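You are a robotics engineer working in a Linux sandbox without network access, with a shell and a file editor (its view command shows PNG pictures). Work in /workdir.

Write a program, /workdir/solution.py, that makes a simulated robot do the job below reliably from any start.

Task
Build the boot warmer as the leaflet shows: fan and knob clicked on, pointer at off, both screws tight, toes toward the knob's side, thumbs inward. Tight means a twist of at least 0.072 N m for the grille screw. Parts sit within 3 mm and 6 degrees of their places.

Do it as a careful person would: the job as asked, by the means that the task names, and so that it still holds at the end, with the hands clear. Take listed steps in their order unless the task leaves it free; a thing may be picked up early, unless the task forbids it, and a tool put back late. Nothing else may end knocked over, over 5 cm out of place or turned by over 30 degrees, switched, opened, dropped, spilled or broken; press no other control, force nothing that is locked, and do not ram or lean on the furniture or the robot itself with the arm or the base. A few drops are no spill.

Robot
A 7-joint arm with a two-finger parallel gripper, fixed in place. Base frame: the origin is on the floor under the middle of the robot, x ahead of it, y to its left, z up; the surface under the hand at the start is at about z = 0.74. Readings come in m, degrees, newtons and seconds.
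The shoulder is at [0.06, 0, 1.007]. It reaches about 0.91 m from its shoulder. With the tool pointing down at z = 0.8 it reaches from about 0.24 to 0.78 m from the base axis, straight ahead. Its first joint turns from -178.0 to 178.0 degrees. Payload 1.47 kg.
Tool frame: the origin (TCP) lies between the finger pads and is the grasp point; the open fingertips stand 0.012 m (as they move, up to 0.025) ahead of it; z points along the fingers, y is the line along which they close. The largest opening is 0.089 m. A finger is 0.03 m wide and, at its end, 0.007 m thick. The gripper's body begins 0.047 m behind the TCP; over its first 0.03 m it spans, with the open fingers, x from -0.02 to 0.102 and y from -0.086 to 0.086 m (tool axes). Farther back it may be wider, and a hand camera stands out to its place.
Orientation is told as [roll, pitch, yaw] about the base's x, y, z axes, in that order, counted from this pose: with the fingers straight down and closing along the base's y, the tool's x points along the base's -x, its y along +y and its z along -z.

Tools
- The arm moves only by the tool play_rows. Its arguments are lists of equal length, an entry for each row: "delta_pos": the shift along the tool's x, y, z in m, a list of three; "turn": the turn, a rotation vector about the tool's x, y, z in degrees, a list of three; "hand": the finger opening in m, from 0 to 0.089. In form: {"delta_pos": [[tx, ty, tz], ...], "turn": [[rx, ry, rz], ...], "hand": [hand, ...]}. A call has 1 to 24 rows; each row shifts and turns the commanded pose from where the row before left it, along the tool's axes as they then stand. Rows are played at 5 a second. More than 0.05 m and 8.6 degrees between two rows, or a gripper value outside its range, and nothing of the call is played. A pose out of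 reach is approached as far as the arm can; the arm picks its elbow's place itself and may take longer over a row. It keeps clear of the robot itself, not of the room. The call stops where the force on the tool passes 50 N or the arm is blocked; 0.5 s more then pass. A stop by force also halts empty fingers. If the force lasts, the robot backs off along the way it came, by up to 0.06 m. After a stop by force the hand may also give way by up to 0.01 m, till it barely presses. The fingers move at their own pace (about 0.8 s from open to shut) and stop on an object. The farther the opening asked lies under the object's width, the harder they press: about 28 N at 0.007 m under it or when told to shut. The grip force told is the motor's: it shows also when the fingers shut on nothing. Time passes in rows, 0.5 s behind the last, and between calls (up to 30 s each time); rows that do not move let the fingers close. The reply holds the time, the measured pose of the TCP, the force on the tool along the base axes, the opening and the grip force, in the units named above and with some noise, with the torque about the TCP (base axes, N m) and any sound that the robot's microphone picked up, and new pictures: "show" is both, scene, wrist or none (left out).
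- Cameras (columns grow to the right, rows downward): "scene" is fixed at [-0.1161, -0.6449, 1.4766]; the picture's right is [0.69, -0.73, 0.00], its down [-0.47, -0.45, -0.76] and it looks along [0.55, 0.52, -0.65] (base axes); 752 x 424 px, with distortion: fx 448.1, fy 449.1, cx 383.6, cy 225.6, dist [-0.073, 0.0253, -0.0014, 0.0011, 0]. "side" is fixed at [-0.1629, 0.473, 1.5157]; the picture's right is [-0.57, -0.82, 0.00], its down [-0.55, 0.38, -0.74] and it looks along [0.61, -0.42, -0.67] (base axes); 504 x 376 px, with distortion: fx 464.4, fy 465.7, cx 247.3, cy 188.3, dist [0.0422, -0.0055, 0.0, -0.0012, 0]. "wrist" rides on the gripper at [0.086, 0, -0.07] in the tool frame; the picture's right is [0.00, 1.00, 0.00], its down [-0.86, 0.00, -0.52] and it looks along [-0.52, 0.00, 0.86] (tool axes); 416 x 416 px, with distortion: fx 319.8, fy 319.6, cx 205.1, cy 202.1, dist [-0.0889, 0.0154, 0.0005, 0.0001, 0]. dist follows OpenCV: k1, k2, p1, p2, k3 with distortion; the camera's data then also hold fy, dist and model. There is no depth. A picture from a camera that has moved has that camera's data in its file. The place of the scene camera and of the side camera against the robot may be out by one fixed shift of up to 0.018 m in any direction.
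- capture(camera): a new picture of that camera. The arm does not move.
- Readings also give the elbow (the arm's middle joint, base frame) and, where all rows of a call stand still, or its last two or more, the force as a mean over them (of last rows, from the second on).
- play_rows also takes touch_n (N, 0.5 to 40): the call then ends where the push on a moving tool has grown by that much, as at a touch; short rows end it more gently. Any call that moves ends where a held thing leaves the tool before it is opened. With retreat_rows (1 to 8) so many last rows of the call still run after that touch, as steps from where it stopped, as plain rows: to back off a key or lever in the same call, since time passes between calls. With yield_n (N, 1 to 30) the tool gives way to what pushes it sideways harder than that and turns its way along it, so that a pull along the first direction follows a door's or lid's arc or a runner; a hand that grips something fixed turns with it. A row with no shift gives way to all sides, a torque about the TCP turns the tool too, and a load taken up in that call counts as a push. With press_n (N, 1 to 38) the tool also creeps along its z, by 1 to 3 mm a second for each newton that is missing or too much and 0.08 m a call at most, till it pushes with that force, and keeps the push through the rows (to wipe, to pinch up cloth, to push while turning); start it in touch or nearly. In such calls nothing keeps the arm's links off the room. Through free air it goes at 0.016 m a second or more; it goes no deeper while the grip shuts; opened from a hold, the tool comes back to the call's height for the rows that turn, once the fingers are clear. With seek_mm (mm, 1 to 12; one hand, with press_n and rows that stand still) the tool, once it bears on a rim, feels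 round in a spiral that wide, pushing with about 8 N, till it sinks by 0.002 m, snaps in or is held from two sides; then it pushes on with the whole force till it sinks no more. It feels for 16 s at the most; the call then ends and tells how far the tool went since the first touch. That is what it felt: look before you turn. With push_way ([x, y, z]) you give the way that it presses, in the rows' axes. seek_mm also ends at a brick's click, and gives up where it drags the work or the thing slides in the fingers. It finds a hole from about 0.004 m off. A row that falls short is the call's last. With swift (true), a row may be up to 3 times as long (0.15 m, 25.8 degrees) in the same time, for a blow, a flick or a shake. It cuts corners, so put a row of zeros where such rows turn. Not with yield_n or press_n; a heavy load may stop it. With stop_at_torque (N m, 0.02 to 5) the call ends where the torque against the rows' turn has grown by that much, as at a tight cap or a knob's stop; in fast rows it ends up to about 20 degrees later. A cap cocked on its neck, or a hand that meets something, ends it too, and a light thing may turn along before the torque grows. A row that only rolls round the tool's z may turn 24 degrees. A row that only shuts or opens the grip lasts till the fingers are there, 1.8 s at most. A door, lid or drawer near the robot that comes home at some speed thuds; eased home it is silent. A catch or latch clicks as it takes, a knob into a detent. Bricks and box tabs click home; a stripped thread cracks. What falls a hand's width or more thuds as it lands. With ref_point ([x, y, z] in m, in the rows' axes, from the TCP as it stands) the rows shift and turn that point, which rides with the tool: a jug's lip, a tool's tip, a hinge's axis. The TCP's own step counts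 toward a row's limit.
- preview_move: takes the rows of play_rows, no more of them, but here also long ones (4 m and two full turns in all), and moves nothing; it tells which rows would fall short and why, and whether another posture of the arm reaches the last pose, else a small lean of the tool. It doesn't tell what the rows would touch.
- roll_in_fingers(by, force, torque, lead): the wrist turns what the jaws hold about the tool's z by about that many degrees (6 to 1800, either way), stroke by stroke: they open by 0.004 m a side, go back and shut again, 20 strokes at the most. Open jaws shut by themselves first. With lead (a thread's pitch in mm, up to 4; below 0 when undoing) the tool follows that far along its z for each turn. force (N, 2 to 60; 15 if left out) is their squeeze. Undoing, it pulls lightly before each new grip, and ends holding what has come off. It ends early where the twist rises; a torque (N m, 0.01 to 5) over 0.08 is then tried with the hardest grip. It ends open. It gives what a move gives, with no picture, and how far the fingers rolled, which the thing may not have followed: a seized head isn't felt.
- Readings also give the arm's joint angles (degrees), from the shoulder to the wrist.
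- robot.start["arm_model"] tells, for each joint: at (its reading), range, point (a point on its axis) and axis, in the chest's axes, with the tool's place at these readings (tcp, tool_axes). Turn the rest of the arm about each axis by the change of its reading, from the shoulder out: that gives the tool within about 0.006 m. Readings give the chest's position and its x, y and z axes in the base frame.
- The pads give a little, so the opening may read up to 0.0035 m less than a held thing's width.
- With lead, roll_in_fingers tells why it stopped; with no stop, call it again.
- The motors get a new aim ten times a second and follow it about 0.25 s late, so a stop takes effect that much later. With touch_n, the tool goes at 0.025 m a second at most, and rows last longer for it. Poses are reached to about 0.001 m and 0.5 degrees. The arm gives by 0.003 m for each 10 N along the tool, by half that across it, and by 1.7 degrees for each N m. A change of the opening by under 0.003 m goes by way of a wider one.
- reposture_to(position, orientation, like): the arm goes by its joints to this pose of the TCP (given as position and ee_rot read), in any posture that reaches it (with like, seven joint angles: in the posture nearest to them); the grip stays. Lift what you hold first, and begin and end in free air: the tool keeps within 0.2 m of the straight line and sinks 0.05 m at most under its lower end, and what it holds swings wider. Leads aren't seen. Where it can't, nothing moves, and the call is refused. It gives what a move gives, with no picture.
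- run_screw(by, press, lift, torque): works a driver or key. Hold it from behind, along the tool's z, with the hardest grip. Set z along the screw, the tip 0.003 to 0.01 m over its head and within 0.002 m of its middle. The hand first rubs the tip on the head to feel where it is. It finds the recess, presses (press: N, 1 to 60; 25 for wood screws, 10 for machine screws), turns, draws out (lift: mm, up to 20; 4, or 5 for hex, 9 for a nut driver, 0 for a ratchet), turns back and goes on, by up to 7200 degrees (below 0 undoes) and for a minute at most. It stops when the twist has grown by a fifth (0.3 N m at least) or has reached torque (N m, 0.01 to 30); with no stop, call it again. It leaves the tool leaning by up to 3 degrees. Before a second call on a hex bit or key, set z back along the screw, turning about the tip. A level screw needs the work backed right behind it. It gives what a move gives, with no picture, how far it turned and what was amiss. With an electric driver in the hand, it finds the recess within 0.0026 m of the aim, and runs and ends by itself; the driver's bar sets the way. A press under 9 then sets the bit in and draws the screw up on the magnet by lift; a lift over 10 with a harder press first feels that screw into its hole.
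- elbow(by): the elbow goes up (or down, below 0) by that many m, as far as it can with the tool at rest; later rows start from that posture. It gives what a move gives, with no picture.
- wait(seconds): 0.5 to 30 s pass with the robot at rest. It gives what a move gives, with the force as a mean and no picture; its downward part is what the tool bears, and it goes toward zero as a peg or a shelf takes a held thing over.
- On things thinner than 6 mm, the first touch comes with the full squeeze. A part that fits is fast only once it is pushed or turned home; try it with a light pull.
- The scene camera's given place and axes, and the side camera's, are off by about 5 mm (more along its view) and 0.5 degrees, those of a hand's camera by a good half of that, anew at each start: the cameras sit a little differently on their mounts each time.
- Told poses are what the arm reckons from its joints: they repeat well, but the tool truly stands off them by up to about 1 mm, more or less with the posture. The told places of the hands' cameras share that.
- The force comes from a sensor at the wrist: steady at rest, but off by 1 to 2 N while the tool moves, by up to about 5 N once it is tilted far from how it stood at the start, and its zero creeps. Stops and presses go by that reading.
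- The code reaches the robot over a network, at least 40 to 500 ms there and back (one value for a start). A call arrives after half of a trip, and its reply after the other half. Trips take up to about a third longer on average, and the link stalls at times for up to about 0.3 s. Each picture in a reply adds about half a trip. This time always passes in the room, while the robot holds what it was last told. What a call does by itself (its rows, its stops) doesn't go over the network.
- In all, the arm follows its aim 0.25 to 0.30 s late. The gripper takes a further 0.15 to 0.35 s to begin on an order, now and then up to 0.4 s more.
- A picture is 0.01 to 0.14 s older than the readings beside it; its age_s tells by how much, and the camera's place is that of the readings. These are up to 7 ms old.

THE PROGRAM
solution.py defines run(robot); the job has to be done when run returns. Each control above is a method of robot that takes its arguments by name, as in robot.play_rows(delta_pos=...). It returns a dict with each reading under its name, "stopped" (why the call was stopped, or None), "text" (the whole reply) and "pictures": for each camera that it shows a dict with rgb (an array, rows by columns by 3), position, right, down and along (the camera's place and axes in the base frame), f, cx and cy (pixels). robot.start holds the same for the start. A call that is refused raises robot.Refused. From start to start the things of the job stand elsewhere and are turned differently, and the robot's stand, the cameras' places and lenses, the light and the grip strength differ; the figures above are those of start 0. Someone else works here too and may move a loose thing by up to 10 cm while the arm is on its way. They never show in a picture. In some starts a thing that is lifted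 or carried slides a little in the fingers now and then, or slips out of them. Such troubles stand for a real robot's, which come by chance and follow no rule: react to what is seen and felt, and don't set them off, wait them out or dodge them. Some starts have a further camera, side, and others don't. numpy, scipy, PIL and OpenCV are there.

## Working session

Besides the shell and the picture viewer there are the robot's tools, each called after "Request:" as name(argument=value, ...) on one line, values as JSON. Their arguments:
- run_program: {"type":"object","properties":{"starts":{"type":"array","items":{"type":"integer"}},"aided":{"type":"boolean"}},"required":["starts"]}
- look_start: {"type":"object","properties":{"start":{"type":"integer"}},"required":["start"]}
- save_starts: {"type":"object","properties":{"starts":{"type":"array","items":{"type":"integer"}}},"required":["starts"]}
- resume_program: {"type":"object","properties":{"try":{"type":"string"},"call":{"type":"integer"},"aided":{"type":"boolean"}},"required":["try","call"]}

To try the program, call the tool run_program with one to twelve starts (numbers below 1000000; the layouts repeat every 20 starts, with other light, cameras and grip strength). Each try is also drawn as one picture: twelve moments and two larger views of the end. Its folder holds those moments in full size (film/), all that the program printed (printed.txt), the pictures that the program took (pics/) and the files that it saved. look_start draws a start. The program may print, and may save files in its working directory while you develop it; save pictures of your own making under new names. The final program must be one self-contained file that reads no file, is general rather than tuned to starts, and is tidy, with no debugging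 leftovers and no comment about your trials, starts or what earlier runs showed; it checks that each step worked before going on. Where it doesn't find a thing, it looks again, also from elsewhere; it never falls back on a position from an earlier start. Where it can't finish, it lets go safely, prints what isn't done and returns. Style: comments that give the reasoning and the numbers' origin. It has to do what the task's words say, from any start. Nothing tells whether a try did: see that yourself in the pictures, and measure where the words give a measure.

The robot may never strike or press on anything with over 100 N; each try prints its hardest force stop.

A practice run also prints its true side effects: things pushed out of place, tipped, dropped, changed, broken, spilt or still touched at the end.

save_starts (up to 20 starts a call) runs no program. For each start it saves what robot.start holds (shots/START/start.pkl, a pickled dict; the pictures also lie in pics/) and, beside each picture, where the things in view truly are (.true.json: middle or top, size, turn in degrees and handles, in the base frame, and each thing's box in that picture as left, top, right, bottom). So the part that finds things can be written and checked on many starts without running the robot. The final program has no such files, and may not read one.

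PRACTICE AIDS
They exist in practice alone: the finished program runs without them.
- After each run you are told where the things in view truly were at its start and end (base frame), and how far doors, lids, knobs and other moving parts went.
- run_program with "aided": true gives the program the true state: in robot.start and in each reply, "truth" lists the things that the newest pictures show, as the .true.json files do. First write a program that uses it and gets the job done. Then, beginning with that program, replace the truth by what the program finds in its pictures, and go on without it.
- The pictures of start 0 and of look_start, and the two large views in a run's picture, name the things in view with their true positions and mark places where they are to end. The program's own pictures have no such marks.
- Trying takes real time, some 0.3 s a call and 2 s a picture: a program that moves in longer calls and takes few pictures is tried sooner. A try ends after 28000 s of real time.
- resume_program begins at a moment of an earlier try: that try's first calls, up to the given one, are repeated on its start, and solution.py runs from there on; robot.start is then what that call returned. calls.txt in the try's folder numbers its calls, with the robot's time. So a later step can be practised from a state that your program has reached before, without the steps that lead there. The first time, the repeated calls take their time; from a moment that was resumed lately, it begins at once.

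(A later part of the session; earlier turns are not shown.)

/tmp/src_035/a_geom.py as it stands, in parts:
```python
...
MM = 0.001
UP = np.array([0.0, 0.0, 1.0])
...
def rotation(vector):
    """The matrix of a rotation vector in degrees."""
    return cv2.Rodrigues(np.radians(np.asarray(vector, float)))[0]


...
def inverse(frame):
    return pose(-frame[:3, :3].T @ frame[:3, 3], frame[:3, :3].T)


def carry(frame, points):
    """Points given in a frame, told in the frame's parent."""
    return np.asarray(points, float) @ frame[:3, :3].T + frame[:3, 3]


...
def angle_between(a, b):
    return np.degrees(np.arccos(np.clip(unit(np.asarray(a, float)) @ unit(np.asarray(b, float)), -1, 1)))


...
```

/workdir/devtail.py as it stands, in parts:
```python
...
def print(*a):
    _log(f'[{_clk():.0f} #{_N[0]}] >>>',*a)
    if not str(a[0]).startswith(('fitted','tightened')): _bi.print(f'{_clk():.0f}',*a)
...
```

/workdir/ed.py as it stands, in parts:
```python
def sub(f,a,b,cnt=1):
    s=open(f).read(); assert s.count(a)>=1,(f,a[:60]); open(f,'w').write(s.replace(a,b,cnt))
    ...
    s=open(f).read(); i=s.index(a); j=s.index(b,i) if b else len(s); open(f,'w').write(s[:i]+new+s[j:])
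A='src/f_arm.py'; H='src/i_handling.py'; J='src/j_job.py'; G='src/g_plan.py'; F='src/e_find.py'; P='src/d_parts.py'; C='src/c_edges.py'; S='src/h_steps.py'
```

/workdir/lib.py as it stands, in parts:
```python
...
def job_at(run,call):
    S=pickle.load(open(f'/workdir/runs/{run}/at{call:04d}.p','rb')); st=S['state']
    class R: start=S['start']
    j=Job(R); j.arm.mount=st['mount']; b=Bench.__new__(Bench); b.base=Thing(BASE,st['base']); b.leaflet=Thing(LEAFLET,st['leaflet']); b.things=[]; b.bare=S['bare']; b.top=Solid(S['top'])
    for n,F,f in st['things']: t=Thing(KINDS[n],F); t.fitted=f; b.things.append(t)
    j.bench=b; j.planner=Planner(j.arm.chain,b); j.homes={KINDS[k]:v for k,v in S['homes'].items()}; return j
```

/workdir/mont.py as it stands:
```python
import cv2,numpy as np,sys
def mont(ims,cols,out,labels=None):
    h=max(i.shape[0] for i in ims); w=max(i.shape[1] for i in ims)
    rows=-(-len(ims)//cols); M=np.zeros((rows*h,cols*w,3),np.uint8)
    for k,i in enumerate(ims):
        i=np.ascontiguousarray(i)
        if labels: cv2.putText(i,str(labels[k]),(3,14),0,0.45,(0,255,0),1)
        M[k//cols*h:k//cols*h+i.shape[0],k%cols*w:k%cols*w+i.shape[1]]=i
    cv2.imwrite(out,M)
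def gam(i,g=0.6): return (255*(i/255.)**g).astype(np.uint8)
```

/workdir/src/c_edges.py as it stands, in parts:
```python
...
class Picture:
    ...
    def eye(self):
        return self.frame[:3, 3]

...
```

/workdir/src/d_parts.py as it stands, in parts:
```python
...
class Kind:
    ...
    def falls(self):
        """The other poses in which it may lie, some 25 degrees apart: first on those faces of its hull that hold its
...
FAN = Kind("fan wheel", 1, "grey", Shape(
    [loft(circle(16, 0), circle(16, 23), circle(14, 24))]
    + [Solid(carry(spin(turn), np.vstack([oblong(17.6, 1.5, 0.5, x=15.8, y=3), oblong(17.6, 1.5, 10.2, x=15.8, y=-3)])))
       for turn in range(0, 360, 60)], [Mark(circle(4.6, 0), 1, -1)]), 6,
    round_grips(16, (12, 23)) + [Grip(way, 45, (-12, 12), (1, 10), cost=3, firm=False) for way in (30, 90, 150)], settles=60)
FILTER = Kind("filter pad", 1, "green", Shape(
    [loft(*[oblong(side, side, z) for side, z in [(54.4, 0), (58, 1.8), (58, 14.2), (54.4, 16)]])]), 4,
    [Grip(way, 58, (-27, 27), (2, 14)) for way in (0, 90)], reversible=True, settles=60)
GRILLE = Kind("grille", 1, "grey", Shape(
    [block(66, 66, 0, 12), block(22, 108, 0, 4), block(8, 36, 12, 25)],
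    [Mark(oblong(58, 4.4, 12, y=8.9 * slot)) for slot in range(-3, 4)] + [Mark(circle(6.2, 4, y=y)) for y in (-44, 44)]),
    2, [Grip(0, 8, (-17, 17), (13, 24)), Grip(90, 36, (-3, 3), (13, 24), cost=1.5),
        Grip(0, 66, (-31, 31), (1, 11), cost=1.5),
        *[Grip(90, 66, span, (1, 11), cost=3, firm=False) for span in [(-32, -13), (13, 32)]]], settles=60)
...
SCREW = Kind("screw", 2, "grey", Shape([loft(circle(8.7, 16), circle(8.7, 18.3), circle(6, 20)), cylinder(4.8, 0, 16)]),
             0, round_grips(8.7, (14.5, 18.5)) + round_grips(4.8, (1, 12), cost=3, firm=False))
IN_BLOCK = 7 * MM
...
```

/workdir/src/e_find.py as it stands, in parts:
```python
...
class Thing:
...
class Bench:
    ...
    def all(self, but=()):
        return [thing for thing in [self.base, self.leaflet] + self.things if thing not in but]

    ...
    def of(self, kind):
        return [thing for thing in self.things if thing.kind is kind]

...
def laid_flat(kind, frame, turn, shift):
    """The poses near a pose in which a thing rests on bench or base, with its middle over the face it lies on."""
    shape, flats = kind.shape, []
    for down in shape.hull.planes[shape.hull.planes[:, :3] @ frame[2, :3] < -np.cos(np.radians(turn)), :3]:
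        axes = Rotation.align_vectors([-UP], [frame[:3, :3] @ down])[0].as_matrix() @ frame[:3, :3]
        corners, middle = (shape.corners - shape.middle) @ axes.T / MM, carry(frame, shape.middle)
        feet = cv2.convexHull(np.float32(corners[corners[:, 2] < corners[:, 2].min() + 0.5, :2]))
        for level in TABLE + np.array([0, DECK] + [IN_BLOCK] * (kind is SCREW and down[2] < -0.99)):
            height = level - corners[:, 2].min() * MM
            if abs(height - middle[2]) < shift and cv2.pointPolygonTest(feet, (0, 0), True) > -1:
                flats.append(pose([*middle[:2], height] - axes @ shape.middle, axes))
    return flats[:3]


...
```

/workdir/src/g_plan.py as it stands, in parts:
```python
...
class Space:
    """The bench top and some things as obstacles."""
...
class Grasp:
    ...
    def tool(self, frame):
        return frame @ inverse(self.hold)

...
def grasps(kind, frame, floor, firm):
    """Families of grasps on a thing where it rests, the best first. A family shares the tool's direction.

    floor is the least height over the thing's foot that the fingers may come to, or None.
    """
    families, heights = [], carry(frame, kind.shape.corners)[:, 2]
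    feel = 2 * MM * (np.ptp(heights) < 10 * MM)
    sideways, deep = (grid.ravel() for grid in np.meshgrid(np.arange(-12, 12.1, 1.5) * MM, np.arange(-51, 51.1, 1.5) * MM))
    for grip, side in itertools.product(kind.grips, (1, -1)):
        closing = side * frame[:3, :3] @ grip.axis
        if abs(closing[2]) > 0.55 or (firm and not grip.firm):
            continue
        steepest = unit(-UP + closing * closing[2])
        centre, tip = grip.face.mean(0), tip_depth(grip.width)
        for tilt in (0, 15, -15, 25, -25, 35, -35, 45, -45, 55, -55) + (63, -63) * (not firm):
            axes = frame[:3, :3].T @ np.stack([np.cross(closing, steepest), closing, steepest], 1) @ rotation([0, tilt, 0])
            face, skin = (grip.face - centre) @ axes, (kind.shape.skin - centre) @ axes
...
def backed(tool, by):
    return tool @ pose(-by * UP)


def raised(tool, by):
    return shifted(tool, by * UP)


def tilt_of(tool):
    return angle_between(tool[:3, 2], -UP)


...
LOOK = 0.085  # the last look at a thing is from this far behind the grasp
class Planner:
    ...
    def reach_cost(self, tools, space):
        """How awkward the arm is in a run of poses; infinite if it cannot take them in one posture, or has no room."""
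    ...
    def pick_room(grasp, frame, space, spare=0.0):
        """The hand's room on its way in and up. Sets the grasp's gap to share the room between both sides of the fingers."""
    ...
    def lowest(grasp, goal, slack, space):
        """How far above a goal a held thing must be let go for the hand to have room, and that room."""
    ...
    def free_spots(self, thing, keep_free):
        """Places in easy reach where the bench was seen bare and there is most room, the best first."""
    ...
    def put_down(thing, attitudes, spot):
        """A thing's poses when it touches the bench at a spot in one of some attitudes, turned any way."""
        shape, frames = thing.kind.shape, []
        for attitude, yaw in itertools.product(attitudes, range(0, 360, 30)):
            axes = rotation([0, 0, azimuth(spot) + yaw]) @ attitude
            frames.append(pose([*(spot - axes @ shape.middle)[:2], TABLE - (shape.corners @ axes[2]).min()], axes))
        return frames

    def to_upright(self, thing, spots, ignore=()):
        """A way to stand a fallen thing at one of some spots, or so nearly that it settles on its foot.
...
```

```bash
cd /workdir && cat src/d_parts.py src/f_arm.py; cat x_drop.py x_log.py; cat t6.py
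```

```text
# ---------------------------------------------------------------- the kit
# All sizes are in mm, measured from close pictures of the parts. A part's origin is the middle of its foot.

TABLE = 0.74
DECK = 55 * MM  # the base's top over the bench


class Grip:
    """Two opposite faces for the pads: the line of closing (degrees from the part's x), the width between
    the faces, their span sideways and upward, and how far their middle lies along the line of closing.
    Faces that are not firm are rounded; they serve to move a part on the bench, but not to fit it."""

    def __init__(self, way, width, span, height, middle=0.0, cost=0.0, firm=True):
        self.axis = rotation([0, 0, way])[:, 0]
        self.width, self.cost, self.firm = width * MM, cost, firm
        sideways = np.cross(UP, self.axis)
        self.face = MM * np.array([middle * self.axis + s * sideways + z * UP
                                   for s in np.linspace(*span, 9) for z in np.linspace(*height, 13)])
        self.size = MM * np.array([span[1] - span[0], height[1] - height[0]])


def round_grips(width, height, **more):
    return [Grip(way, width, (-1, 1), height, **more) for way in range(0, 180, 30)]


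class Kind:
    """A sort of thing. turns is how often it looks the same in one turn (0: round), and tinted lists the solids that
    show its colour. stands are the poses in which it is laid out on the bench. Let go while it leans by no more than
    settles, it falls back on its foot: that is some 10 degrees short of having its middle over the foot's edge."""

    def __init__(self, name, count, colour, shape, turns, grips=(), tinted=None, stands=(np.eye(4),), body=None,
                 reversible=False, settles=0):
        self.name, self.count, self.colour, self.shape, self.turns = name, count, colour, shape, turns
        self.grips, self.stands, self.body, self.reversible = grips, list(stands), body or shape, reversible
        self.tinted, self.settles = range(len(shape.solids)) if tinted is None else tinted, settles

    def falls(self):
        """The other poses in which it may lie, some 25 degrees apart: first on those faces of its hull that hold its
        middle lowest, then in any way, since it may lean on something."""
        planes = self.shape.hull.planes
        downs = planes[np.argsort(-(planes[:, :3] @ self.shape.middle + planes[:, 3])), :3]
        taken, found = [-stand[2, :3] for stand in self.stands], []
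        for down in np.vstack([downs, Rotation.random(300, random_state=0).apply(UP)]):
            same = np.array([rotation([0, 0, turn]) @ down for turn in np.arange(0, 360, 360 / (self.turns or 36))])
            same = np.vstack([same, same * [1, -1, -1]]) if self.reversible else same
            if (same @ np.transpose(taken)).max() < np.cos(np.radians(21)):
                taken.append(down)
                axes = Rotation.align_vectors([-UP], [down])[0].as_matrix()
                found.append(pose(UP * -(self.shape.corners @ axes[2]).min(), axes))
        return found


def tube_kind(name, width, depth, height):
    shape = Shape([loft(*[oblong(width - inset, depth - inset, z, 3.5)
                          for inset, z in [(2, 0), (0, 3.5), (0, height - 3.5), (2, height)]])],
                  [Mark(oblong(width - 6.8, depth - 6.8, z), 1, facing) for z, facing in [(height, 1), (0, -1)]])
    return Kind(name, 2, "grey", shape, 2, reversible=True,
                grips=[Grip(90, depth, (4 - width / 2, width / 2 - 4), (4, height - 4)),
                       Grip(0, width, (4 - depth / 2, depth / 2 - 4), (4, height - 4))])


def driver_section(diameter, behind):
    return circle(diameter, -behind, steps=16)


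FAN = Kind("fan wheel", 1, "grey", Shape(
    [loft(circle(16, 0), circle(16, 23), circle(14, 24))]
    + [Solid(carry(spin(turn), np.vstack([oblong(17.6, 1.5, 0.5, x=15.8, y=3), oblong(17.6, 1.5, 10.2, x=15.8, y=-3)])))
       for turn in range(0, 360, 60)], [Mark(circle(4.6, 0), 1, -1)]), 6,
    round_grips(16, (12, 23)) + [Grip(way, 45, (-12, 12), (1, 10), cost=3, firm=False) for way in (30, 90, 150)], settles=60)
FILTER = Kind("filter pad", 1, "green", Shape(
    [loft(*[oblong(side, side, z) for side, z in [(54.4, 0), (58, 1.8), (58, 14.2), (54.4, 16)]])]), 4,
    [Grip(way, 58, (-27, 27), (2, 14)) for way in (0, 90)], reversible=True, settles=60)
GRILLE = Kind("grille", 1, "grey", Shape(
    [block(66, 66, 0, 12), block(22, 108, 0, 4), block(8, 36, 12, 25)],
    [Mark(oblong(58, 4.4, 12, y=8.9 * slot)) for slot in range(-3, 4)] + [Mark(circle(6.2, 4, y=y)) for y in (-44, 44)]),
    2, [Grip(0, 8, (-17, 17), (13, 24)), Grip(90, 36, (-3, 3), (13, 24), cost=1.5),
        Grip(0, 66, (-31, 31), (1, 11), cost=1.5),
        *[Grip(90, 66, span, (1, 11), cost=3, firm=False) for span in [(-32, -13), (13, 32)]]], settles=60)
# A screw stands on its tip, on the bench or 7 mm higher in a hole of the wooden block.
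SCREW = Kind("screw", 2, "grey", Shape([loft(circle(8.7, 16), circle(8.7, 18.3), circle(6, 20)), cylinder(4.8, 0, 16)]),
             0, round_grips(8.7, (14.5, 18.5)) + round_grips(4.8, (1, 12), cost=3, firm=False))
IN_BLOCK = 7 * MM
# The knob's pointer is the white bar toward its -x.
KNOB = Kind("knob", 1, "orange", Shape([loft(circle(32, 0), circle(32, 18.3), circle(30, 20))],
                                       [Mark(oblong(14, 4, 20, x=-8.8), -1), Mark(circle(7, 0), 1, -1)]), 1,
            round_grips(32, (2, 18)), settles=45)
POD = Kind("scent pod", 2, "purple", Shape([block(40, 30, 0, 12), block(6, 16, 12, 36)]), 2,
           [Grip(0, 6, (-7, 7), (22, 35)), Grip(90, 16, (-2, 2), (22, 35), cost=0.5),
            Grip(90, 30, (-18, 18), (1, 11), cost=1), Grip(0, 40, (-13, 13), (1, 11), cost=1)], settles=30)
BOOT_TUBE = tube_kind("boot tube", 40, 30, 110)
GLOVE_TUBE = tube_kind("glove tube", 25, 19, 65)
COLLAR = Kind("drip collar", 2, "blue", Shape([block(58, 50, 0, 12, 4)],
                                              [Mark(oblong(51.6, 43.6, 12)), Mark(oblong(41.5, 31.5, 0), facing=-1)]), 2,
              [Grip(90, 50, (-25, 25), (1, 11)), Grip(0, 58, (-21, 21), (1, 11))], settles=60)
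# The boot nozzle's toe is toward its -y, the glove nozzle's thumb toward its +x.
BOOT = Kind("boot nozzle", 2, "orange", Shape(
    [block(46, 36, 0, 24, 1.5), loft(oblong(46, 36, 24, 1.5), oblong(47.2, 52.3, 42, 13.6, y=-5.8),
                                     oblong(32.8, 61, 55.8, 16.3, y=-21.7), oblong(27.3, 32.3, 60, 10.5, y=-32))],
    [Mark(oblong(2, 18, 60, x=x, y=-31.7), 1) for x in (-6, 0, 6)] + [Mark(oblong(41, 31, 0), 1, -1)]), 1,
    [Grip(0, 47, (-16, 14), (10, 44)), Grip(90, 72.6, (-5, 5), (40, 57), middle=-15.9, cost=4, firm=False)])
GLOVE = Kind("glove nozzle", 2, "yellow", Shape(
    [block(30.5, 26, 0, 19.2, 1.5),
     loft(oblong(30.5, 26, 19.2, 1.5), oblong(38, 17.8, 44.3, 4.7), oblong(28.9, 10.3, 64.5, 2), oblong(17.3, 8.2, 70, 3.5)),
     loft(*[carry(pose(np.array(end) * MM, rotation([0, 40.5, 0])), circle(11, 0, steps=12))
            for end in [(14.5, 0, 29), (29.3, 0, 46.3)]])], [Mark(oblong(26, 20, 0), 1, -1)]), 1,
    [Grip(90, 26, (-13, 13), (2, 19)), Grip(0, 52.5, (-3, 3), (39, 47), middle=7.2, cost=4, firm=False)])
# The driver's origin is where the shaft leaves the handle, and its z runs to the tip. Neck and cap are yellow.
# It lies on handle and tip, which sets its axis 13.3 mm high and 3.2 degrees downhill.
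SHAFT = 101 * MM
DRIVER = Kind("screwdriver", 1, "yellow", Shape(
    [loft(*[driver_section(*section) for section in sections]) for sections in [
        [(19.4, 0), (26.4, 5), (24, 22)], [(33, 83), (32, 92), (26.7, 97.5), (13.6, 100.5)],
        [(24, 22), (31.8, 44), (33, 83)], [(1, -101), (5.5, -96), (5.5, 0)]]]), 0,
    tinted=(0, 1), stands=[pose(UP * 13.3 * MM, rotation([0, 93.2, 0]))])
BLOCK = Kind("wooden block", 1, "pale", Shape([block(80, 36, 0, 16, 4)], [Mark(circle(4.6, 16, x), 1) for x in (-20, 20)]), 2)

# Large things are looked for first, so that a piece of one is not taken for a small one.
LOOSE_KINDS = [BOOT, GLOVE, DRIVER, FILTER, COLLAR, POD, KNOB, BOOT_TUBE, GRILLE, FAN, GLOVE_TUBE, BLOCK, SCREW]

# The base's origin is the middle of its top; its knob is toward -y. The fingers can enter the fan's pocket.
BOOT_SOCKETS, GLOVE_SOCKETS = [(-92, 51), (92, 51)], [(-92, -40), (92, -40)]
POCKET, SCREW_HOLES, KNOB_SHAFT = (0, 15), [(0, -29), (0, 59)], (0, -66)
BASE = Kind("base", 1, "dark", Shape(
    [block(270, 180, -55, 0, 14)],
    [Mark(oblong(40.8, 30.8, 0, 0, *at), 1) for at in BOOT_SOCKETS] + [Mark(oblong(25.8, 19.8, 0, 0, *at), 1) for at in GLOVE_SOCKETS]
    + [Mark(oblong(58.8, 58.8, 0, 0, *POCKET), 1)]), 1,
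    body=Shape([block(106, 180, -55, 0, x=x) for x in (-82, 82)] + [block(58, 76, -55, 0, y=-52), block(58, 46, -55, 0, y=67),
                                                                    block(58, 58, -55, -33, y=15)]))
# The knob's shaft, the print beside it and the fan's shaft can pass for a screw.
FITTINGS = Shape([block(96, 20, 0, 13, y=-66), block(12, 12, -35, -20, y=15)])
# The leaflet is an A3 card that leans back by 30 degrees; its origin is the middle of its lower edge.
LEAN = np.tan(np.radians(30))
LEAFLET = Kind("leaflet", 1, "grey", Shape([loft(oblong(420, 3, 0, y=1.5), oblong(420, 3, 257, y=1.5 + 257 * LEAN))]), 1,
               body=Shape([loft(oblong(424, 220, 0, y=108), oblong(424, 70, 262, y=33 + 262 * LEAN))]))
# ---------------------------------------------------------------- the arm

DOWN = np.diag([-1.0, 1.0, -1.0])  # the tool's axes at roll, pitch and yaw 0


def tool_axes(yaw, tilt=0.0):
    """The tool with its camera toward yaw, and its fingers swung that way by tilt from straight down."""
    return rotation([0, 0, yaw + 180]) @ DOWN @ rotation([0, tilt, 0])


def azimuth(point):
    return heading(np.asarray(point) - SHOULDER)


def blend(one, other, share):
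    """The pose a share of the way from one pose to another."""
    turn = rotation_vector(one[:3, :3].T @ other[:3, :3])
    return pose(one[:3, 3] + share * (other[:3, 3] - one[:3, 3]), one[:3, :3] @ rotation(share * turn))


def gap_between(one, other):
    """The distance and the angle between two poses."""
    return np.linalg.norm(one[:3, 3] - other[:3, 3]), np.linalg.norm(rotation_vector(one[:3, :3].T @ other[:3, :3]))


class Chain:
    """The arm's kinematics, from the robot's own model."""

    def __init__(self, start):
        model = start["arm_model"]
        chest = pose(start["chest position"], np.array(start["chest axes"]).T)
        self.at, self.limits = np.array(model["at"]), np.array(model["range"])
        self.points, self.axes = carry(chest, model["point"]), unit(np.array(model["axis"]) @ chest[:3, :3].T)
        self.tool = chest @ pose(model["tcp"], Rotation.from_matrix(np.array(model["tool_axes"]).T).as_matrix())

    def forward(self, joints):
        """The tool's pose, and each joint's point and axis."""
        moved, points, axes = np.eye(4), [], []
        for point, axis, change in zip(self.points, self.axes, joints - self.at):
            points.append(moved[:3, :3] @ point + moved[:3, 3])
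            axes.append(moved[:3, :3] @ axis)
            turn = rotation(axis * change)
            moved = moved @ pose(point - turn @ point, turn)
        return moved @ self.tool, np.array(points), np.array(axes)

    def solve(self, tool, like=None):
        """Joint angles for a pose, with the elbow up and clear of the joints' ends, or None; near like, if given."""
        wrist = carry(tool, [0, 0, -0.247])
        if np.linalg.norm(wrist - SHOULDER) > 0.725:  # upper arm, forearm and the wrist's offset together
            return None
        facing = azimuth(wrist)
        roll = wrap(facing - heading(np.cross(UP, tool[:3, 1])))
        # The third joint stays at 0, unless swinging the elbow out is what keeps the last joint off its end.
        seeds = [] if like is None else [like.copy()]
        seeds += [np.array([facing - swing, 10, swing, 95, 0, 65, roll], float)
                  for swing in ((0, 30, -30, 60, -60) if abs(roll) > 140 else (0,))]
        free = [0, 1, 3, 4, 5, 6]
        for joints in seeds:
            for _ in range(30):
                reached, points, axes = self.forward(joints)
                turn = cv2.Rodrigues(tool[:3, :3] @ reached[:3, :3].T)[0].ravel()
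                miss = np.r_[tool[:3, 3] - reached[:3, 3], 0.3 * turn]
                if np.linalg.norm(miss) < 1e-4:
                    joints[6] = wrap(joints[6])
                    # The elbow is straight at 23 degrees.
                    if joints[3] > 40 and np.all(np.abs(joints - self.limits.mean(1)) < np.ptp(self.limits, axis=1) / 2 - 12):
                        return joints
                    break
                slopes = np.vstack([np.cross(axes, reached[:3, 3] - points).T, 0.3 * axes.T])[:, free]
                step = slopes.T @ np.linalg.solve(slopes @ slopes.T + 1e-4 * np.eye(6), miss)
                joints[free] += np.degrees(step) * min(1, 0.4 / np.abs(step).max())
        return None

    def links(self, joints):
        """Points along the forearm and the wrist, which are about 0.11 m thick."""
        tool, points, _ = self.forward(joints)
        flange = carry(tool, [0, 0, -0.247])
        return np.vstack([np.linspace(points[3], points[5], 9), np.linspace(points[5], flange, 3)])


def strain(joints):
    """How awkward a posture is: a wrist rolled far, an elbow nearly straight or swung out, a wrist nearly in line."""
    return (ramp(abs(joints[6]), 110, 165) + 2 * ramp(joints[3], 60, 40) + ramp(abs(joints[2]), 0, 20)
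            + ramp(abs(joints[5]), 25, 5) + ramp(abs(joints[4]), 60, 110))


class Arm:
    """The robot's controls. aim is the commanded pose, which the rows count from, and tool is the measured one."""

    def __init__(self, robot):
        self.robot, self.chain = robot, Chain(robot.start)
        self.mount = np.eye(4)  # the hand camera's true pose against its told one
        self.note(robot.start)
        self.aim, self.hand = self.tool, min(self.opening, WIDE_OPEN)
        self.heard = ""

    def note(self, reply):
        self.reply, self.swinging = reply, False
        self.tool = pose(reply["position"], Rotation.from_euler("xyz", reply["ee_rot"], degrees=True).as_matrix() @ DOWN)
        self.opening, self.joints = reply["opening"], np.array(reply["joint angles"])

    def look(self):
        """A picture from the hand. Its place is the steadiest reading of the tool's, so the next move counts from that."""
        if self.swinging:
            self.move(self.aim)
        picture = Picture(self.robot.capture(camera="wrist")["pictures"]["wrist"], self.opening)
        picture.frame, self.aim = picture.told @ self.mount, picture.tool
        return picture

    def play(self, rows, touch=None):
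        self.note(self.robot.play_rows(delta_pos=[row[:3, 3].tolist() for row in rows],
                                       turn=[rotation_vector(row[:3, :3]).tolist() for row in rows],
                                       hand=[float(self.hand)] * len(rows), **({"touch_n": touch} if touch else {})))
        self.heard += "".join(line for line in self.reply["text"].split("\n") if line.startswith("heard"))

    def is_at(self, goal):
        length, angle = gap_between(self.tool, goal)
        return length < 6 * MM and angle < 3

    def move(self, goal, touch=None, stride=0.04, rest=0):
        """Goes straight to a pose, stopping where the push grows by touch N. Tells whether it got there."""
        start = self.aim
        length, angle = gap_between(start, goal)
        count = int(max(1, np.ceil(length / stride), np.ceil(angle / 8)))
        poses = [blend(start, goal, min(row / count, 1)) for row in range(count + rest + 1)]
        steps = [inverse(before) @ after for before, after in zip(poses, poses[1:])]
        for first in range(0, len(steps), 24):
            self.play(steps[first:first + 24], touch)
            if self.reply["stopped"]:
                self.aim = self.tool
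                if "on the row's line" in self.reply["text"] and length > MM:
                    share = (self.tool[:3, 3] - start[:3, 3]) @ (goal[:3, 3] - start[:3, 3]) / length ** 2
                    self.aim = blend(start, goal, share)
                return False
        if not self.is_at(goal):  # the arm may only be late
            self.play([np.eye(4)] * 4)
        self.aim = goal if self.is_at(goal) else self.tool
        return self.is_at(goal)

    def settle(self):
        """Takes the pose where the tool stands as its aim, so that it presses no more."""
        self.move(self.tool)

    def grip(self, opening):
        self.hand = float(np.clip(opening, 0, WIDE_OPEN))
        self.move(self.aim, rest=2)

    def swing(self, goal, joints):
        """Goes by the joints to a pose in free air. Tells whether it got there."""
        angles = Rotation.from_matrix(goal[:3, :3] @ DOWN).as_euler("xyz", degrees=True)
        try:
            self.note(self.robot.reposture_to(position=goal[:3, 3].tolist(), orientation=angles.tolist(), like=joints.tolist()))
        except self.robot.Refused:
            return False
        self.swinging = True  # such a move ends before the arm has quite come to rest
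        arrived = not self.reply["stopped"] and gap_between(self.tool, goal)[0] < 6 * MM
        self.aim = goal if arrived else self.tool
        return arrived

_todo=[None]
_take=Handling.take
def _tk(self,way):
    _take(self,way)
    if _todo[0] is way.thing.kind:
        _todo[0]=None; self.rise()
        end=way.goal[:3,3] if way.goal is not None else self.bench.base.frame[:3,3]
        to=(end-self.arm.aim[:3,3])*[1,1,0]; d=np.linalg.norm(to)
        rng=np.random.default_rng(_N[0]); lead=max(0,d-0.1)*rng.random()
        if d-lead<0.25: self.arm.move(raised(self.arm.aim,0.09 if any(s.thing and s.kind is BOOT_TUBE for s in self.seats) else 0.02))
        self.arm.move(shifted(self.arm.aim,unit(to)*lead))
        st=(unit(to)*0.03)@self.arm.aim[:3,:3]; op=min(0.089,self.held_opening+0.012); tu=[rng.normal()*3,rng.normal()*3,rng.normal()*3]; tu=(np.array(tu)*min(1,8/np.linalg.norm(tu))).tolist()
        self.arm.note(self.robot.play_rows(delta_pos=[st.tolist()]*4,turn=[tu]*4,hand=[op]*4)); self.arm.aim=self.arm.tool
        self.arm.grip(max(0,self.held_opening-0.009)); _log('   DROPPED',way.thing.kind.name); self.check_grip()
Handling.take=_tk
def _drv(self):
    if not self.held: self.take_driver()
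    self.set_driver_straight(); self.put_driver_back()
def _build(self):
    self.survey(); bad=[]
    for i,seat in enumerate(self.seats):
        if seat.kind is KNOB:
            _todo[0]=DRIVER
            try: self.attempt(_drv.__get__(self),times=4); self.attempt(self.tidy,times=4)
            except Setback as e: print('FAILED driver',e); self.give_up()
        if seat.kind in (COLLAR,BOOT,GLOVE) and not any(s.thing and s.kind is (GLOVE_TUBE if seat.kind is GLOVE else BOOT_TUBE) and apart(s.frame,seat.frame)<.01 for s in self.seats): continue
        _todo[0]=seat.kind
        try: self.attempt(self.fit_part,seat,times=4); print('fitted',seat.kind.name)
        except Setback as e:
            print('FAILED',seat.kind.name)
            try: self.recover()
            except Setback: pass
Job.build=_build
_print=print
def print(*a):
    if 'FAILED' in str(a[0]): _print(*a)
    else: _log(f'[{_clk():.0f} #{_N[0]}] >>>',*a)

_ti=Job.tidy
def tidy(self):
    _ti(self)
    for seat in self.seats:
        if seat.kind is SCREW: self.sitting(seat.thing)
Job.tidy=tidy
from lib import *
from t4 import bench_for
# planner coverage: each rest on a free part of the bench
j=job_at('034_start21',int(sorted(glob.glob('runs/034_start21/at*.p'))[0][-6:-2])); b=j.bench; P=j.planner
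rests={FAN:[(180,0),(137,90),(137,30),(90,90),(24,10)],SCREW:[(81,0),(180,0)],KNOB:[(180,0),(90,7)],COLLAR:[(180,0),(90,0)],POD:[(125,0),(106,90),(90,0),(90,90)],GRILLE:[(156,0),(150,90),(180,0)],FILTER:[(18,30),(90,0)],
 BOOT_TUBE:[(90,0),(90,90)],GLOVE_TUBE:[(90,0),(90,90)],BOOT:[(58,-90),(90,180),(87,90),(139,-90),(170,90),(118,-45)],GLOVE:[(99,90),(67,0),(85,180)]}
for kind,L in [(SCREW,[(81,0)]),(COLLAR,[(180,0)]),(GLOVE,[(99,90)]),(FAN,[(137,90)])][int(sys.argv[1])::2]:
    old=b.of(kind)[0]; b.things.remove(old); spot=P.free_spots(old,[])[1]
    for tilt,az in L:
        down=rotation([0,0,az])@rotation([0,-tilt,0])@-UP; ax=Rotation.align_vectors([-UP],[down])[0].as_matrix(); out=[]; t0=time.time()
        for F in P.put_down(old,[ax],spot)[::3]:
            t=Thing(kind,F); b.things.append(t); w=P.to_upright(t,P.free_spots(t,[])[:1]); b.things.remove(t)
            out.append('--' if not w.grasp else f'{Thing(kind,w.goal).lean:.0f}(w{w.grasp.width*1e3:.0f} {tilt_of(w.grasp.tool(F)):.0f}>{tilt_of(w.grasp.tool(w.goal)):.0f} c{w.cost:.0f})')
        print(kind.name,tilt,az,*out,f'{(time.time()-t0)/4:.0f}s',flush=True)
    b.things.append(old)
```

```bash
cd /workdir && cat src/b0_hand.py && cat ed.py lib.py build.py | head -120 && python3 - <<'E'
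from ed import *
sub('src/e_find.py' if False else F, "[IN_BLOCK] * (kind is SCREW and down[2] < -0.99)", "[IN_BLOCK] * bool(kind is SCREW and down[2] < -0.99)") if 'e_find' in F else print(F)
E
grep -n "IN_BLOCK" src/*.py
```

```text
# ---------------------------------------------------------------- the hand's shape
# Sizes are in mm in the tool frame, from the robot's description and from pictures of the hand.

SHOULDER = np.array([0.06, 0.0, 1.007])
WIDE_OPEN = 0.089
CAMERA = pose([0.0862, 0.0, -0.0695], rotation([0, -31.14, 0]) @ rotation([0, 0, 90]))  # the hand camera's told place
PAD_HALF_WIDTH, PAD_LENGTH, PALM = 15 * MM, 42 * MM, -46.5 * MM
# The palm, the housing, the camera, its bracket, and a box opposite the camera.
BODY = [block(42, 108, -80, -46.5), cylinder(84, -250, -77), block(40, 36, -102, -64, x=90), block(50, 20, -140, -85, x=58),
        block(24, 40, -140, -86, x=-48)]
HULL = Solid(np.vstack([solid.corners for solid in BODY])).corners


def tip_depth(opening):
    """How far the fingertips stand ahead of the TCP. They ride on 55 mm links: 12 mm open, 25 mm shut."""
    return 0.012 + 0.055 * (np.sqrt(1 - ((opening / 2 - 0.009) / 0.055) ** 2) - 0.7643)


@functools.cache
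def fingers_at(millimetres):
    half, tip = millimetres / 2, tip_depth(millimetres * MM) / MM
    pads = [solid for side in (-1, 1) for solid in (block(30, 7, tip - 42, tip, y=side * (half + 3.5)),
                                                    block(30, 14, tip - 42, tip - 7, y=side * (half + 7.5)))]
    links = [loft(oblong(22, 17, tip - 40, y=side * (half + 10)), oblong(22, 17, tip - 54, y=side * (half + 10)),
                  oblong(22, 1, tip - 72, y=side * (half + 41)), oblong(22, 1, tip - 84, y=side * (half + 41)),
                  oblong(22, 14, -62, y=side * 20)) for side in (-1, 1)]
    return pads, links


def finger_solids(opening):
    return sum(fingers_at(round(opening / MM)), [])


class OpenFingers:
    """The straight stretches of the open fingers' outline, as the hand camera sees it."""

    middle, radius = np.zeros(3), 0.05

    def __init__(self, opening):
        inner = opening / 2 / MM
        ends = MM * np.array([[[14.7, inner + 8.3, 8.7], [14.7, inner + 8.3, -4.3]], [[14.7, inner + 3, 10.7], [14.7, inner + 7.6, 10.7]],
                              [[10.5, inner, 9.5], [-10.5, inner, 9.5]], [[-13.5, inner, 5.5], [-13.5, inner, -24.5]],
                              [[14.7, inner + 9.3, -9.3], [14.7, inner + 9.3, -16.3]]])
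        self.ends = np.concatenate([ends, ends * [1, -1, 1]])

    def edges(self, eye, spacing):
        points = np.concatenate([np.linspace(*ends, 12) for ends in self.ends])
        return points, np.repeat(unit(self.ends[:, 1] - self.ends[:, 0]), 12, 0), np.zeros(len(points))


@functools.cache
def hand_points(millimetres):
    """Groups of points all over the hand, each with the room that it needs for being sparse and less well known."""
    pads, links = fingers_at(millimetres)
    return [(np.vstack([solid.surface(spacing * MM) for solid in solids]), extra * MM)
            for solids, spacing, extra in [(pads, 3.5, 0), (links, 6, 1), (BODY[:1], 6, 0), (BODY[1:], 12, 6)]]
def sub(f,a,b,cnt=1):
    s=open(f).read(); assert s.count(a)>=1,(f,a[:60]); open(f,'w').write(s.replace(a,b,cnt))
def between(f,a,b,new):
    s=open(f).read(); i=s.index(a); j=s.index(b,i) if b else len(s); open(f,'w').write(s[:i]+new+s[j:])
A='src/f_arm.py'; H='src/i_handling.py'; J='src/j_job.py'; G='src/g_plan.py'; F='src/e_find.py'; P='src/d_parts.py'; C='src/c_edges.py'; S='src/h_steps.py'
import sys,glob,pickle,json,time
for _f in sorted(glob.glob('/workdir/src/*.py')): exec(compile(open(_f).read(),_f,'exec'))
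from mont import mont,gam
def cam_in_tool(st):
    m=st['arm_model']; A=np.array(st['chest axes']).T
    T=pose(A@m['tcp']+st['chest position'],Rotation.from_matrix(A@np.array(m['tool_axes']).T).as_matrix())
    return inverse(T)@Picture(st['pictures']['wrist']).told
CIT=cam_in_tool(pickle.load(open('/workdir/shots/0/start.pkl','rb')))
def load(f,mount=np.eye(4)):
    o=pickle.load(open(f,'rb')); p=Picture(o['pictures']['wrist'],o.get('arm',{}).get('opening',0.089))
    p.frame=p.told@mount; p.truth=o.get('truth',[]); return p
def overlay(p,shape,frame,size=280,g=0.75,others=(),half=None):
    c=p.project(carry(frame,shape.middle)); u=p.project(carry(frame,shape.corners)); h=half or max(18,np.abs(u-c).max()*1.15); k=size/2/h
    im=cv2.warpAffine(gam(p.rgb,g)[...,::-1].copy(),np.array([[k,0,size/2-k*c[0]],[0,k,size/2-k*c[1]]]),(size,size),flags=cv2.INTER_CUBIC)
    e=Edges(p,shape,frame,2,others)
    for q,w,o in zip(p.project(carry(frame,e.points)),e.weights,e.offsets):
        cv2.circle(im,tuple(((q-c)*k*8+size*4).astype(int)),8,(0,255,0) if abs(o)<.7 and w>.3 else (0,0,255),-1,cv2.LINE_AA,3)
    return im
def draw(p,shapes,g=0.8):
    im=gam(p.rgb,g)[...,::-1].copy()
    for sh,F in shapes:
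        if not p.shows(carry(F,sh.corners)).any(): continue
        e=Edges(p,sh,F,2,[s for s in shapes if s[1] is not F])
        for q,w,o in zip(p.project(carry(F,e.points)),e.weights,e.offsets): cv2.circle(im,tuple((q*8).astype(int)),4,(0,255,0) if abs(o)<1 and w>.3 else (0,0,255),-1,cv2.LINE_AA,3)
    return im
def xyy(F): return (np.round(F[:3,3]*1000,1).tolist(),round(float(heading(F[:,0])),1))
KINDS={k.name:k for k in LOOSE_KINDS}
def pic(run,n):
    o=pickle.load(open(f'/workdir/runs/{run}/p{n:03d}.pkl','rb')); p=Picture(o['data'],o['opening']); p.frame=p.told@o['mount']; p.truth=o['truth']; p.state=o['state']; p.clock=o['clock']; p.n=n; return p
def shapes_of(p,held=True):
    s=p.state
    if not s: return []
    L=[(BASE.shape,s['base'])]+[(KINDS[n].shape,F) for n,F,_ in s['things']]
    if s['held'] and held: L.append((KINDS[s['held']].shape,p.tool@s['hold']))
    return L
def sheet(run,ns,out='v/a.png',cols=4,dr=True,size=416):
    ims=[]
    for n in ns:
        p=pic(run,n); im=draw(p,shapes_of(p)) if dr else gam(p.rgb,0.8)[...,::-1].copy(); ims.append(cv2.resize(im,(size,size),interpolation=cv2.INTER_AREA))
    mont(ims,cols,out,list(ns))
def job_at(run,call):
    S=pickle.load(open(f'/workdir/runs/{run}/at{call:04d}.p','rb')); st=S['state']
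    class R: start=S['start']
    j=Job(R); j.arm.mount=st['mount']; b=Bench.__new__(Bench); b.base=Thing(BASE,st['base']); b.leaflet=Thing(LEAFLET,st['leaflet']); b.things=[]; b.bare=S['bare']; b.top=Solid(S['top'])
    for n,F,f in st['things']: t=Thing(KINDS[n],F); t.fitted=f; b.things.append(t)
    j.bench=b; j.planner=Planner(j.arm.chain,b); j.homes={KINDS[k]:v for k,v in S['homes'].items()}; return j
import glob,sys
src='\n\n'.join(open(f).read().strip('\n')+'\n' for f in sorted(glob.glob('/workdir/src/*.py')))
if 'final' not in sys.argv: src+=open('/workdir/devtail.py').read()
for a in sys.argv[1:]:
    if a.endswith('.py'): src+=open(a).read()
open('/workdir/solution.py','w').write(src); compile(src,'solution.py','exec'); print(len(src.split('\n')),'lines')
src/d_parts.py:84:IN_BLOCK = 7 * MM
src/e_find.py:311:        return [(1.0, holder.frame @ pose([x * MM, 0, IN_BLOCK])) for holder in self.of(BLOCK) for x in (-20, 20) if kind is SCREW]
src/e_find.py:380:        for level in TABLE + np.array([0, DECK] + [IN_BLOCK] * bool(kind is SCREW and down[2] < -0.99)):
```

```bash
cd /workdir && python3 - <<'E'
from ed import *
sub(G,"""    sideways, deep = (grid.ravel() for grid in np.meshgrid(np.arange(-12, 12.1, 1.5) * MM, np.arange(-51, 51.1, 1.5) * MM))
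""","""    step = 0.5 if feel else 1.5
    sideways, deep = (MM * grid.ravel() for grid in np.meshgrid(np.arange(-12, 12.1, step), np.arange(-34, 35) * step))
""")
E
export OMP_NUM_THREADS=1 OPENBLAS_NUM_THREADS=1
(python3 t6.py 0 > /tmp/o0 2>&1 &  python3 t6.py 1 > /tmp/o1 2>&1; wait); cat /tmp/o0 /tmp/o1; cat t4.py
```

```text
screw 81 0 -- -- -- -- 3s
glove nozzle 99 90 0(w52 35>64 c19) 0(w52 35>64 c21) 0(w52 35>64 c20) -- 1s
drip collar 180 0 90(w50 45>45 c13) 90(w58 45>45 c14) 90(w50 45>45 c13) 90(w58 45>45 c13) 8s
fan wheel 137 90 45(w45 40>61 c16) 45(w45 40>61 c17) 45(w45 40>61 c17) 45(w45 40>61 c16) 5s
from lib import *
def bench_for(run,n):
    p=pic(run,n); j=job_at(run,int(sorted(glob.glob(f'runs/{run}/at*.p'))[0][-6:-2])); b=j.bench; b.base.frame=p.state['base']
    b.things=[]
    for k,F,f in p.state['things']: t=Thing(KINDS[k],F); t.fitted=f; b.things.append(t)
    return b
def tr(pics,k,c):
    L=[t for p in pics for t in p.truth if k in t['name'] and np.linalg.norm(np.array(t['centre'])-c)<.04]
    return L and (np.round((np.array(L[0]['centre'])-c)*1e3).tolist(),L[0]['yaw'],L[0]['tilt'])
if __name__=='__main__':
  cases=[('035_start25','fan wheel',[21,22]),('035_start25','grille',[37,38]),('035_start25','screw',[48,49]),('035_start25','knob',[81,82]),('035_start26','fan wheel',[21,22]),('035_start26','filter pad',[26,27]),
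  ('035_start26','knob',[66,67]),('035_start29','screw',[57,58]),('035_start29','knob',[88,89,90]),('035_start29','drip collar',[208,209]),('035_start29','boot nozzle',[219,220]),('035_start25','glove tube',[257,258]),('035_start26','screw',[49,50]),('035_start25','drip collar',[191,192]),('035_start26','boot nozzle',[146,147]),('035_start26','glove tube',[160,161])]
  ims=[]
  for run,k,ns in cases[int(sys.argv[1])::2]:
    pics=[pic(run,n) for n in ns]; b=bench_for(run,ns[0]); kind=KINDS[k]; t0=time.time()
    found,_=b.sightings(kind,pics); found=[f for f in found if not b.clashes(f)]; t1=time.time()
    if not found: print(run,k,'none'); continue
    t=found[0]; s=t.score; b.things.append(t); b.examine(t,pics)
    print(run,k,f'{s:.2f}->{t.score:.2f}',np.round(t.middle*1e3).tolist(),round(angle_between(t.frame[:3,2],UP)),tr(pics,k,t.middle),f'{t1-t0:.0f}s {time.time()-t1:.0f}s',flush=True)
    ims+=[overlay(p,kind.shape,t.frame,200) for p in pics[:2]]
  mont(ims,4,f'v/a{sys.argv[1]}.png',list(range(len(ims))))
```

```bash
cd /workdir && cat > t10.py <<'E'
from lib import *
j=job_at('034_start21',int(sorted(glob.glob('runs/034_start21/at*.p'))[0][-6:-2])); b=j.bench; P=j.planner
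kind=SCREW; old=b.of(kind)[0]; b.things.remove(old); spot=P.free_spots(old,[])[1]
for r in kind.falls[:4]: print(angle_between(r[:3,2],UP), r[2,3])
down=rotation([0,-81,0])@-UP; ax=Rotation.align_vectors([-UP],[down])[0].as_matrix()
F=P.put_down(old,[ax],spot)[0]
print(np.ptp(carry(F,kind.shape.corners)[:,2]), F)
for fam in grasps(kind,F,None,False):
    g=fam[0]; print(round(g.width*1e3,1),round(tilt_of(g.tool(F))),round(g.cost,1),len(fam),np.round(inverse(g.hold)[:3,3]*1e3,1), 'upright tilt',round(angle_between(inverse(g.hold)[:3,2],-UP)))
E
python3 t10.py
```

```text
83.13605787837938 0.0023534624743185317
128.10852426873524 0.014674527211092305
180.0 0.02
107.01707369675901 0.009515074559331966
0.009529647009253406 [[ 0.13301077 -0.52635461  0.83979697  0.47160203]
 [ 0.08234     0.85026515  0.51987432  0.25480126]
 [-0.98768834  0.          0.15643447  0.74237045]
 [ 0.          0.          0.          1.        ]]
8.7 0 0.9 8 [-21.5   0.   19.9] upright tilt 81
8.7 0 0.9 8 [-21.5   0.   19.9] upright tilt 81
8.7 15 3.0 4 [-24.6   0.   14.8] upright tilt 66
8.7 15 3.0 4 [-24.6   0.   14.8] upright tilt 66
8.7 15 3.0 4 [-22.8   0.   25.7] upright tilt 96
8.7 15 3.0 4 [-22.8   0.   25.7] upright tilt 96
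8.7 25 3.9 3 [-24.5   0.   19.1] upright tilt 56
8.7 25 3.9 3 [-24.5   0.   19.1] upright tilt 56
8.7 25 4.0 3 [-24.1   0.   21.6] upright tilt 106
8.7 25 4.0 3 [-24.1   0.   21.6] upright tilt 106
8.7 35 4.8 2 [-24.   0.  23.] upright tilt 46
8.7 35 4.8 2 [-24.   0.  23.] upright tilt 46
8.7 35 4.8 2 [-24.6   0.   17.3] upright tilt 116
8.7 35 4.8 2 [-24.6   0.   17.3] upright tilt 116
4.8 0 5.5 2 [-23.    0.    2.1] upright tilt 81
4.8 0 5.5 2 [-23.    0.    2.1] upright tilt 81
8.7 45 5.6 2 [-22.5   0.   27.1] upright tilt 36
8.7 45 5.6 2 [-22.5   0.   27.1] upright tilt 36
8.7 45 5.7 2 [-24.7   0.   13.4] upright tilt 126
8.7 45 5.7 2 [-24.7   0.   13.4] upright tilt 126
8.7 55 6.8 2 [-20.3   0.   30.8] upright tilt 26
8.7 55 6.8 2 [-20.3   0.   30.8] upright tilt 26
8.7 55 6.8 2 [-23.8   0.    9.2] upright tilt 136
8.7 55 6.8 2 [-23.8   0.    9.2] upright tilt 136
8.7 63 8.0 2 [-18.1   0.   33.5] upright tilt 18
8.7 63 8.0 2 [-18.1   0.   33.5] upright tilt 18
8.7 63 8.0 2 [-22.5   0.    5.9] upright tilt 144
8.7 63 8.0 2 [-22.5   0.    5.9] upright tilt 144
4.8 15 9.7 2 [-24.9   0.    7.2] upright tilt 66
4.8 15 9.7 2 [-24.9   0.    7.2] upright tilt 66
4.8 25 11.5 1 [-25.4   0.   11. ] upright tilt 56
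4.8 25 11.5 1 [-25.4   0.   11. ] upright tilt 56
4.8 35 12.6 1 [-24.9   0.   13.9] upright tilt 46
4.8 35 12.6 1 [-24.9   0.   13.9] upright tilt 46
4.8 63 16.3 1 [-23.9   0.   -5.9] upright tilt 144
4.8 63 16.3 1 [-23.9   0.   -5.9] upright tilt 144
```

```bash
cd /workdir && cat >> t10.py <<'E'
t=Thing(kind,F); b.things.append(t); spots=P.free_spots(t,[]); space=Space(b.all(but=[t]))
goals=P.put_down(t,[np.eye(3)],spots[0])
for fam in grasps(kind,F,None,False):
    g=fam[0]; tool=g.tool(F)
    if angle_between(inverse(g.hold)[:3,2],-UP)>60: continue
    print(round(g.width*1e3,1),round(tilt_of(tool)),'pick',P.reach_cost([tool, backed(tool, LOOK), raised(tool, 0.05)], space),round(P.pick_room(g,F,space)*1e3,1),
      [(round(min(P.reach_cost([g.tool(G),raised(g.tool(G),.1)],space),99)),round(P.lowest(g,G,0,space)[1]*1e3)) for G in goals[::2]])
E
python3 t10.py | tail -16
```

```text
4.8 63 16.3 1 [-23.9   0.   -5.9] upright tilt 144
4.8 63 16.3 1 [-23.9   0.   -5.9] upright tilt 144
8.7 25 pick 1.847982778580754 2.6 [(2, -42), (0, -42), (0, -42), (99, -42), (0, -42), (0, -42)]
8.7 25 pick 0.0 -13.8 [(0, -8), (1, -18), (1, -9), (99, -15), (1, -7), (1, -7)]
8.7 35 pick 3.6650832886290776 -3.3 [(2, -18), (0, -18), (0, -18), (99, -18), (0, -18), (0, -18)]
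8.7 35 pick 1.409607088425026 -14.0 [(0, -5), (1, -12), (1, -5), (99, -14), (1, -5), (1, -5)]
8.7 45 pick inf -13.5 [(99, -4), (0, -3), (0, -8), (0, -14), (0, -2), (0, -4)]
8.7 45 pick inf -15.2 [(1, -2), (1, -2), (1, -2), (2, -10), (1, -2), (1, -2)]
8.7 55 pick inf -14.6 [(99, 2), (0, 2), (0, 2), (0, -12), (0, 2), (0, 2)]
8.7 55 pick inf -30.1 [(1, 2), (0, 2), (1, 2), (2, 2), (1, 2), (0, 2)]
8.7 63 pick inf -14.5 [(99, 5), (0, 3), (0, 5), (0, -5), (0, 5), (0, 5)]
8.7 63 pick inf -47.4 [(1, 5), (0, 5), (1, 5), (2, 5), (1, 5), (0, 5)]
4.8 25 pick 1.8421584374546636 2.2 [(2, -50), (0, -50), (0, -50), (99, -50), (0, -50), (0, -50)]
4.8 25 pick 0.0 -10.1 [(0, -15), (1, -18), (1, -15), (99, -15), (1, -15), (1, -15)]
4.8 35 pick 2.8934030792218604 2.1 [(2, -27), (0, -27), (0, -27), (99, -27), (0, -27), (0, -27)]
4.8 35 pick 0.6987702622268663 -13.6 [(0, -14), (1, -14), (1, -14), (99, -15), (1, -14), (1, -14)]
```

```bash
cd /workdir && cat > t10.py <<'E'
from lib import *
j=job_at('034_start21',int(sorted(glob.glob('runs/034_start21/at*.p'))[0][-6:-2])); b=j.bench; P=j.planner
kind=SCREW; old=b.of(kind)[0]; b.things.remove(old)
for k in (FAN,FILTER,GRILLE): b.things.remove(b.of(k)[0])
spots=P.free_spots(old,[]); print(spots)
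down=rotation([0,-83,0])@-UP; ax=Rotation.align_vectors([-UP],[down])[0].as_matrix()
for spot in spots:
  out=[]; t0=time.time()
  for F in P.put_down(old,[ax],spot):
    t=Thing(kind,F); b.things.append(t); w=P.to_upright(t,P.free_spots(t,[])[:2]); b.things.remove(t)
    out.append('--' if not w.grasp else f'{Thing(kind,w.goal).lean:.0f}(w{w.grasp.width*1e3:.0f} {tilt_of(w.grasp.tool(F)):.0f}>{tilt_of(w.grasp.tool(w.goal)):.0f} c{w.cost:.0f})')
  print(*out,time.time()-t0)
E
python3 t10.py | tail -16
```

```text
[array([ 0.53 , -0.28 ,  0.745]), array([ 0.36 , -0.48 ,  0.745]), array([ 0.6  , -0.28 ,  0.745])]
-- -- -- -- -- -- -- 0(w9 55>28 c15) 0(w9 55>28 c12) 0(w9 55>28 c11) 0(w9 55>28 c15) -- 53.00828576087952
-- -- -- 0(w9 55>28 c12) 0(w9 55>28 c12) 0(w9 55>28 c13) 0(w9 55>28 c11) 0(w9 55>28 c13) 0(w9 55>28 c12) 0(w9 55>28 c12) -- -- 28.093419551849365
-- -- -- -- -- -- -- 0(w9 55>28 c12) 0(w9 55>28 c11) 0(w9 55>28 c11) -- -- 43.057841539382935
```

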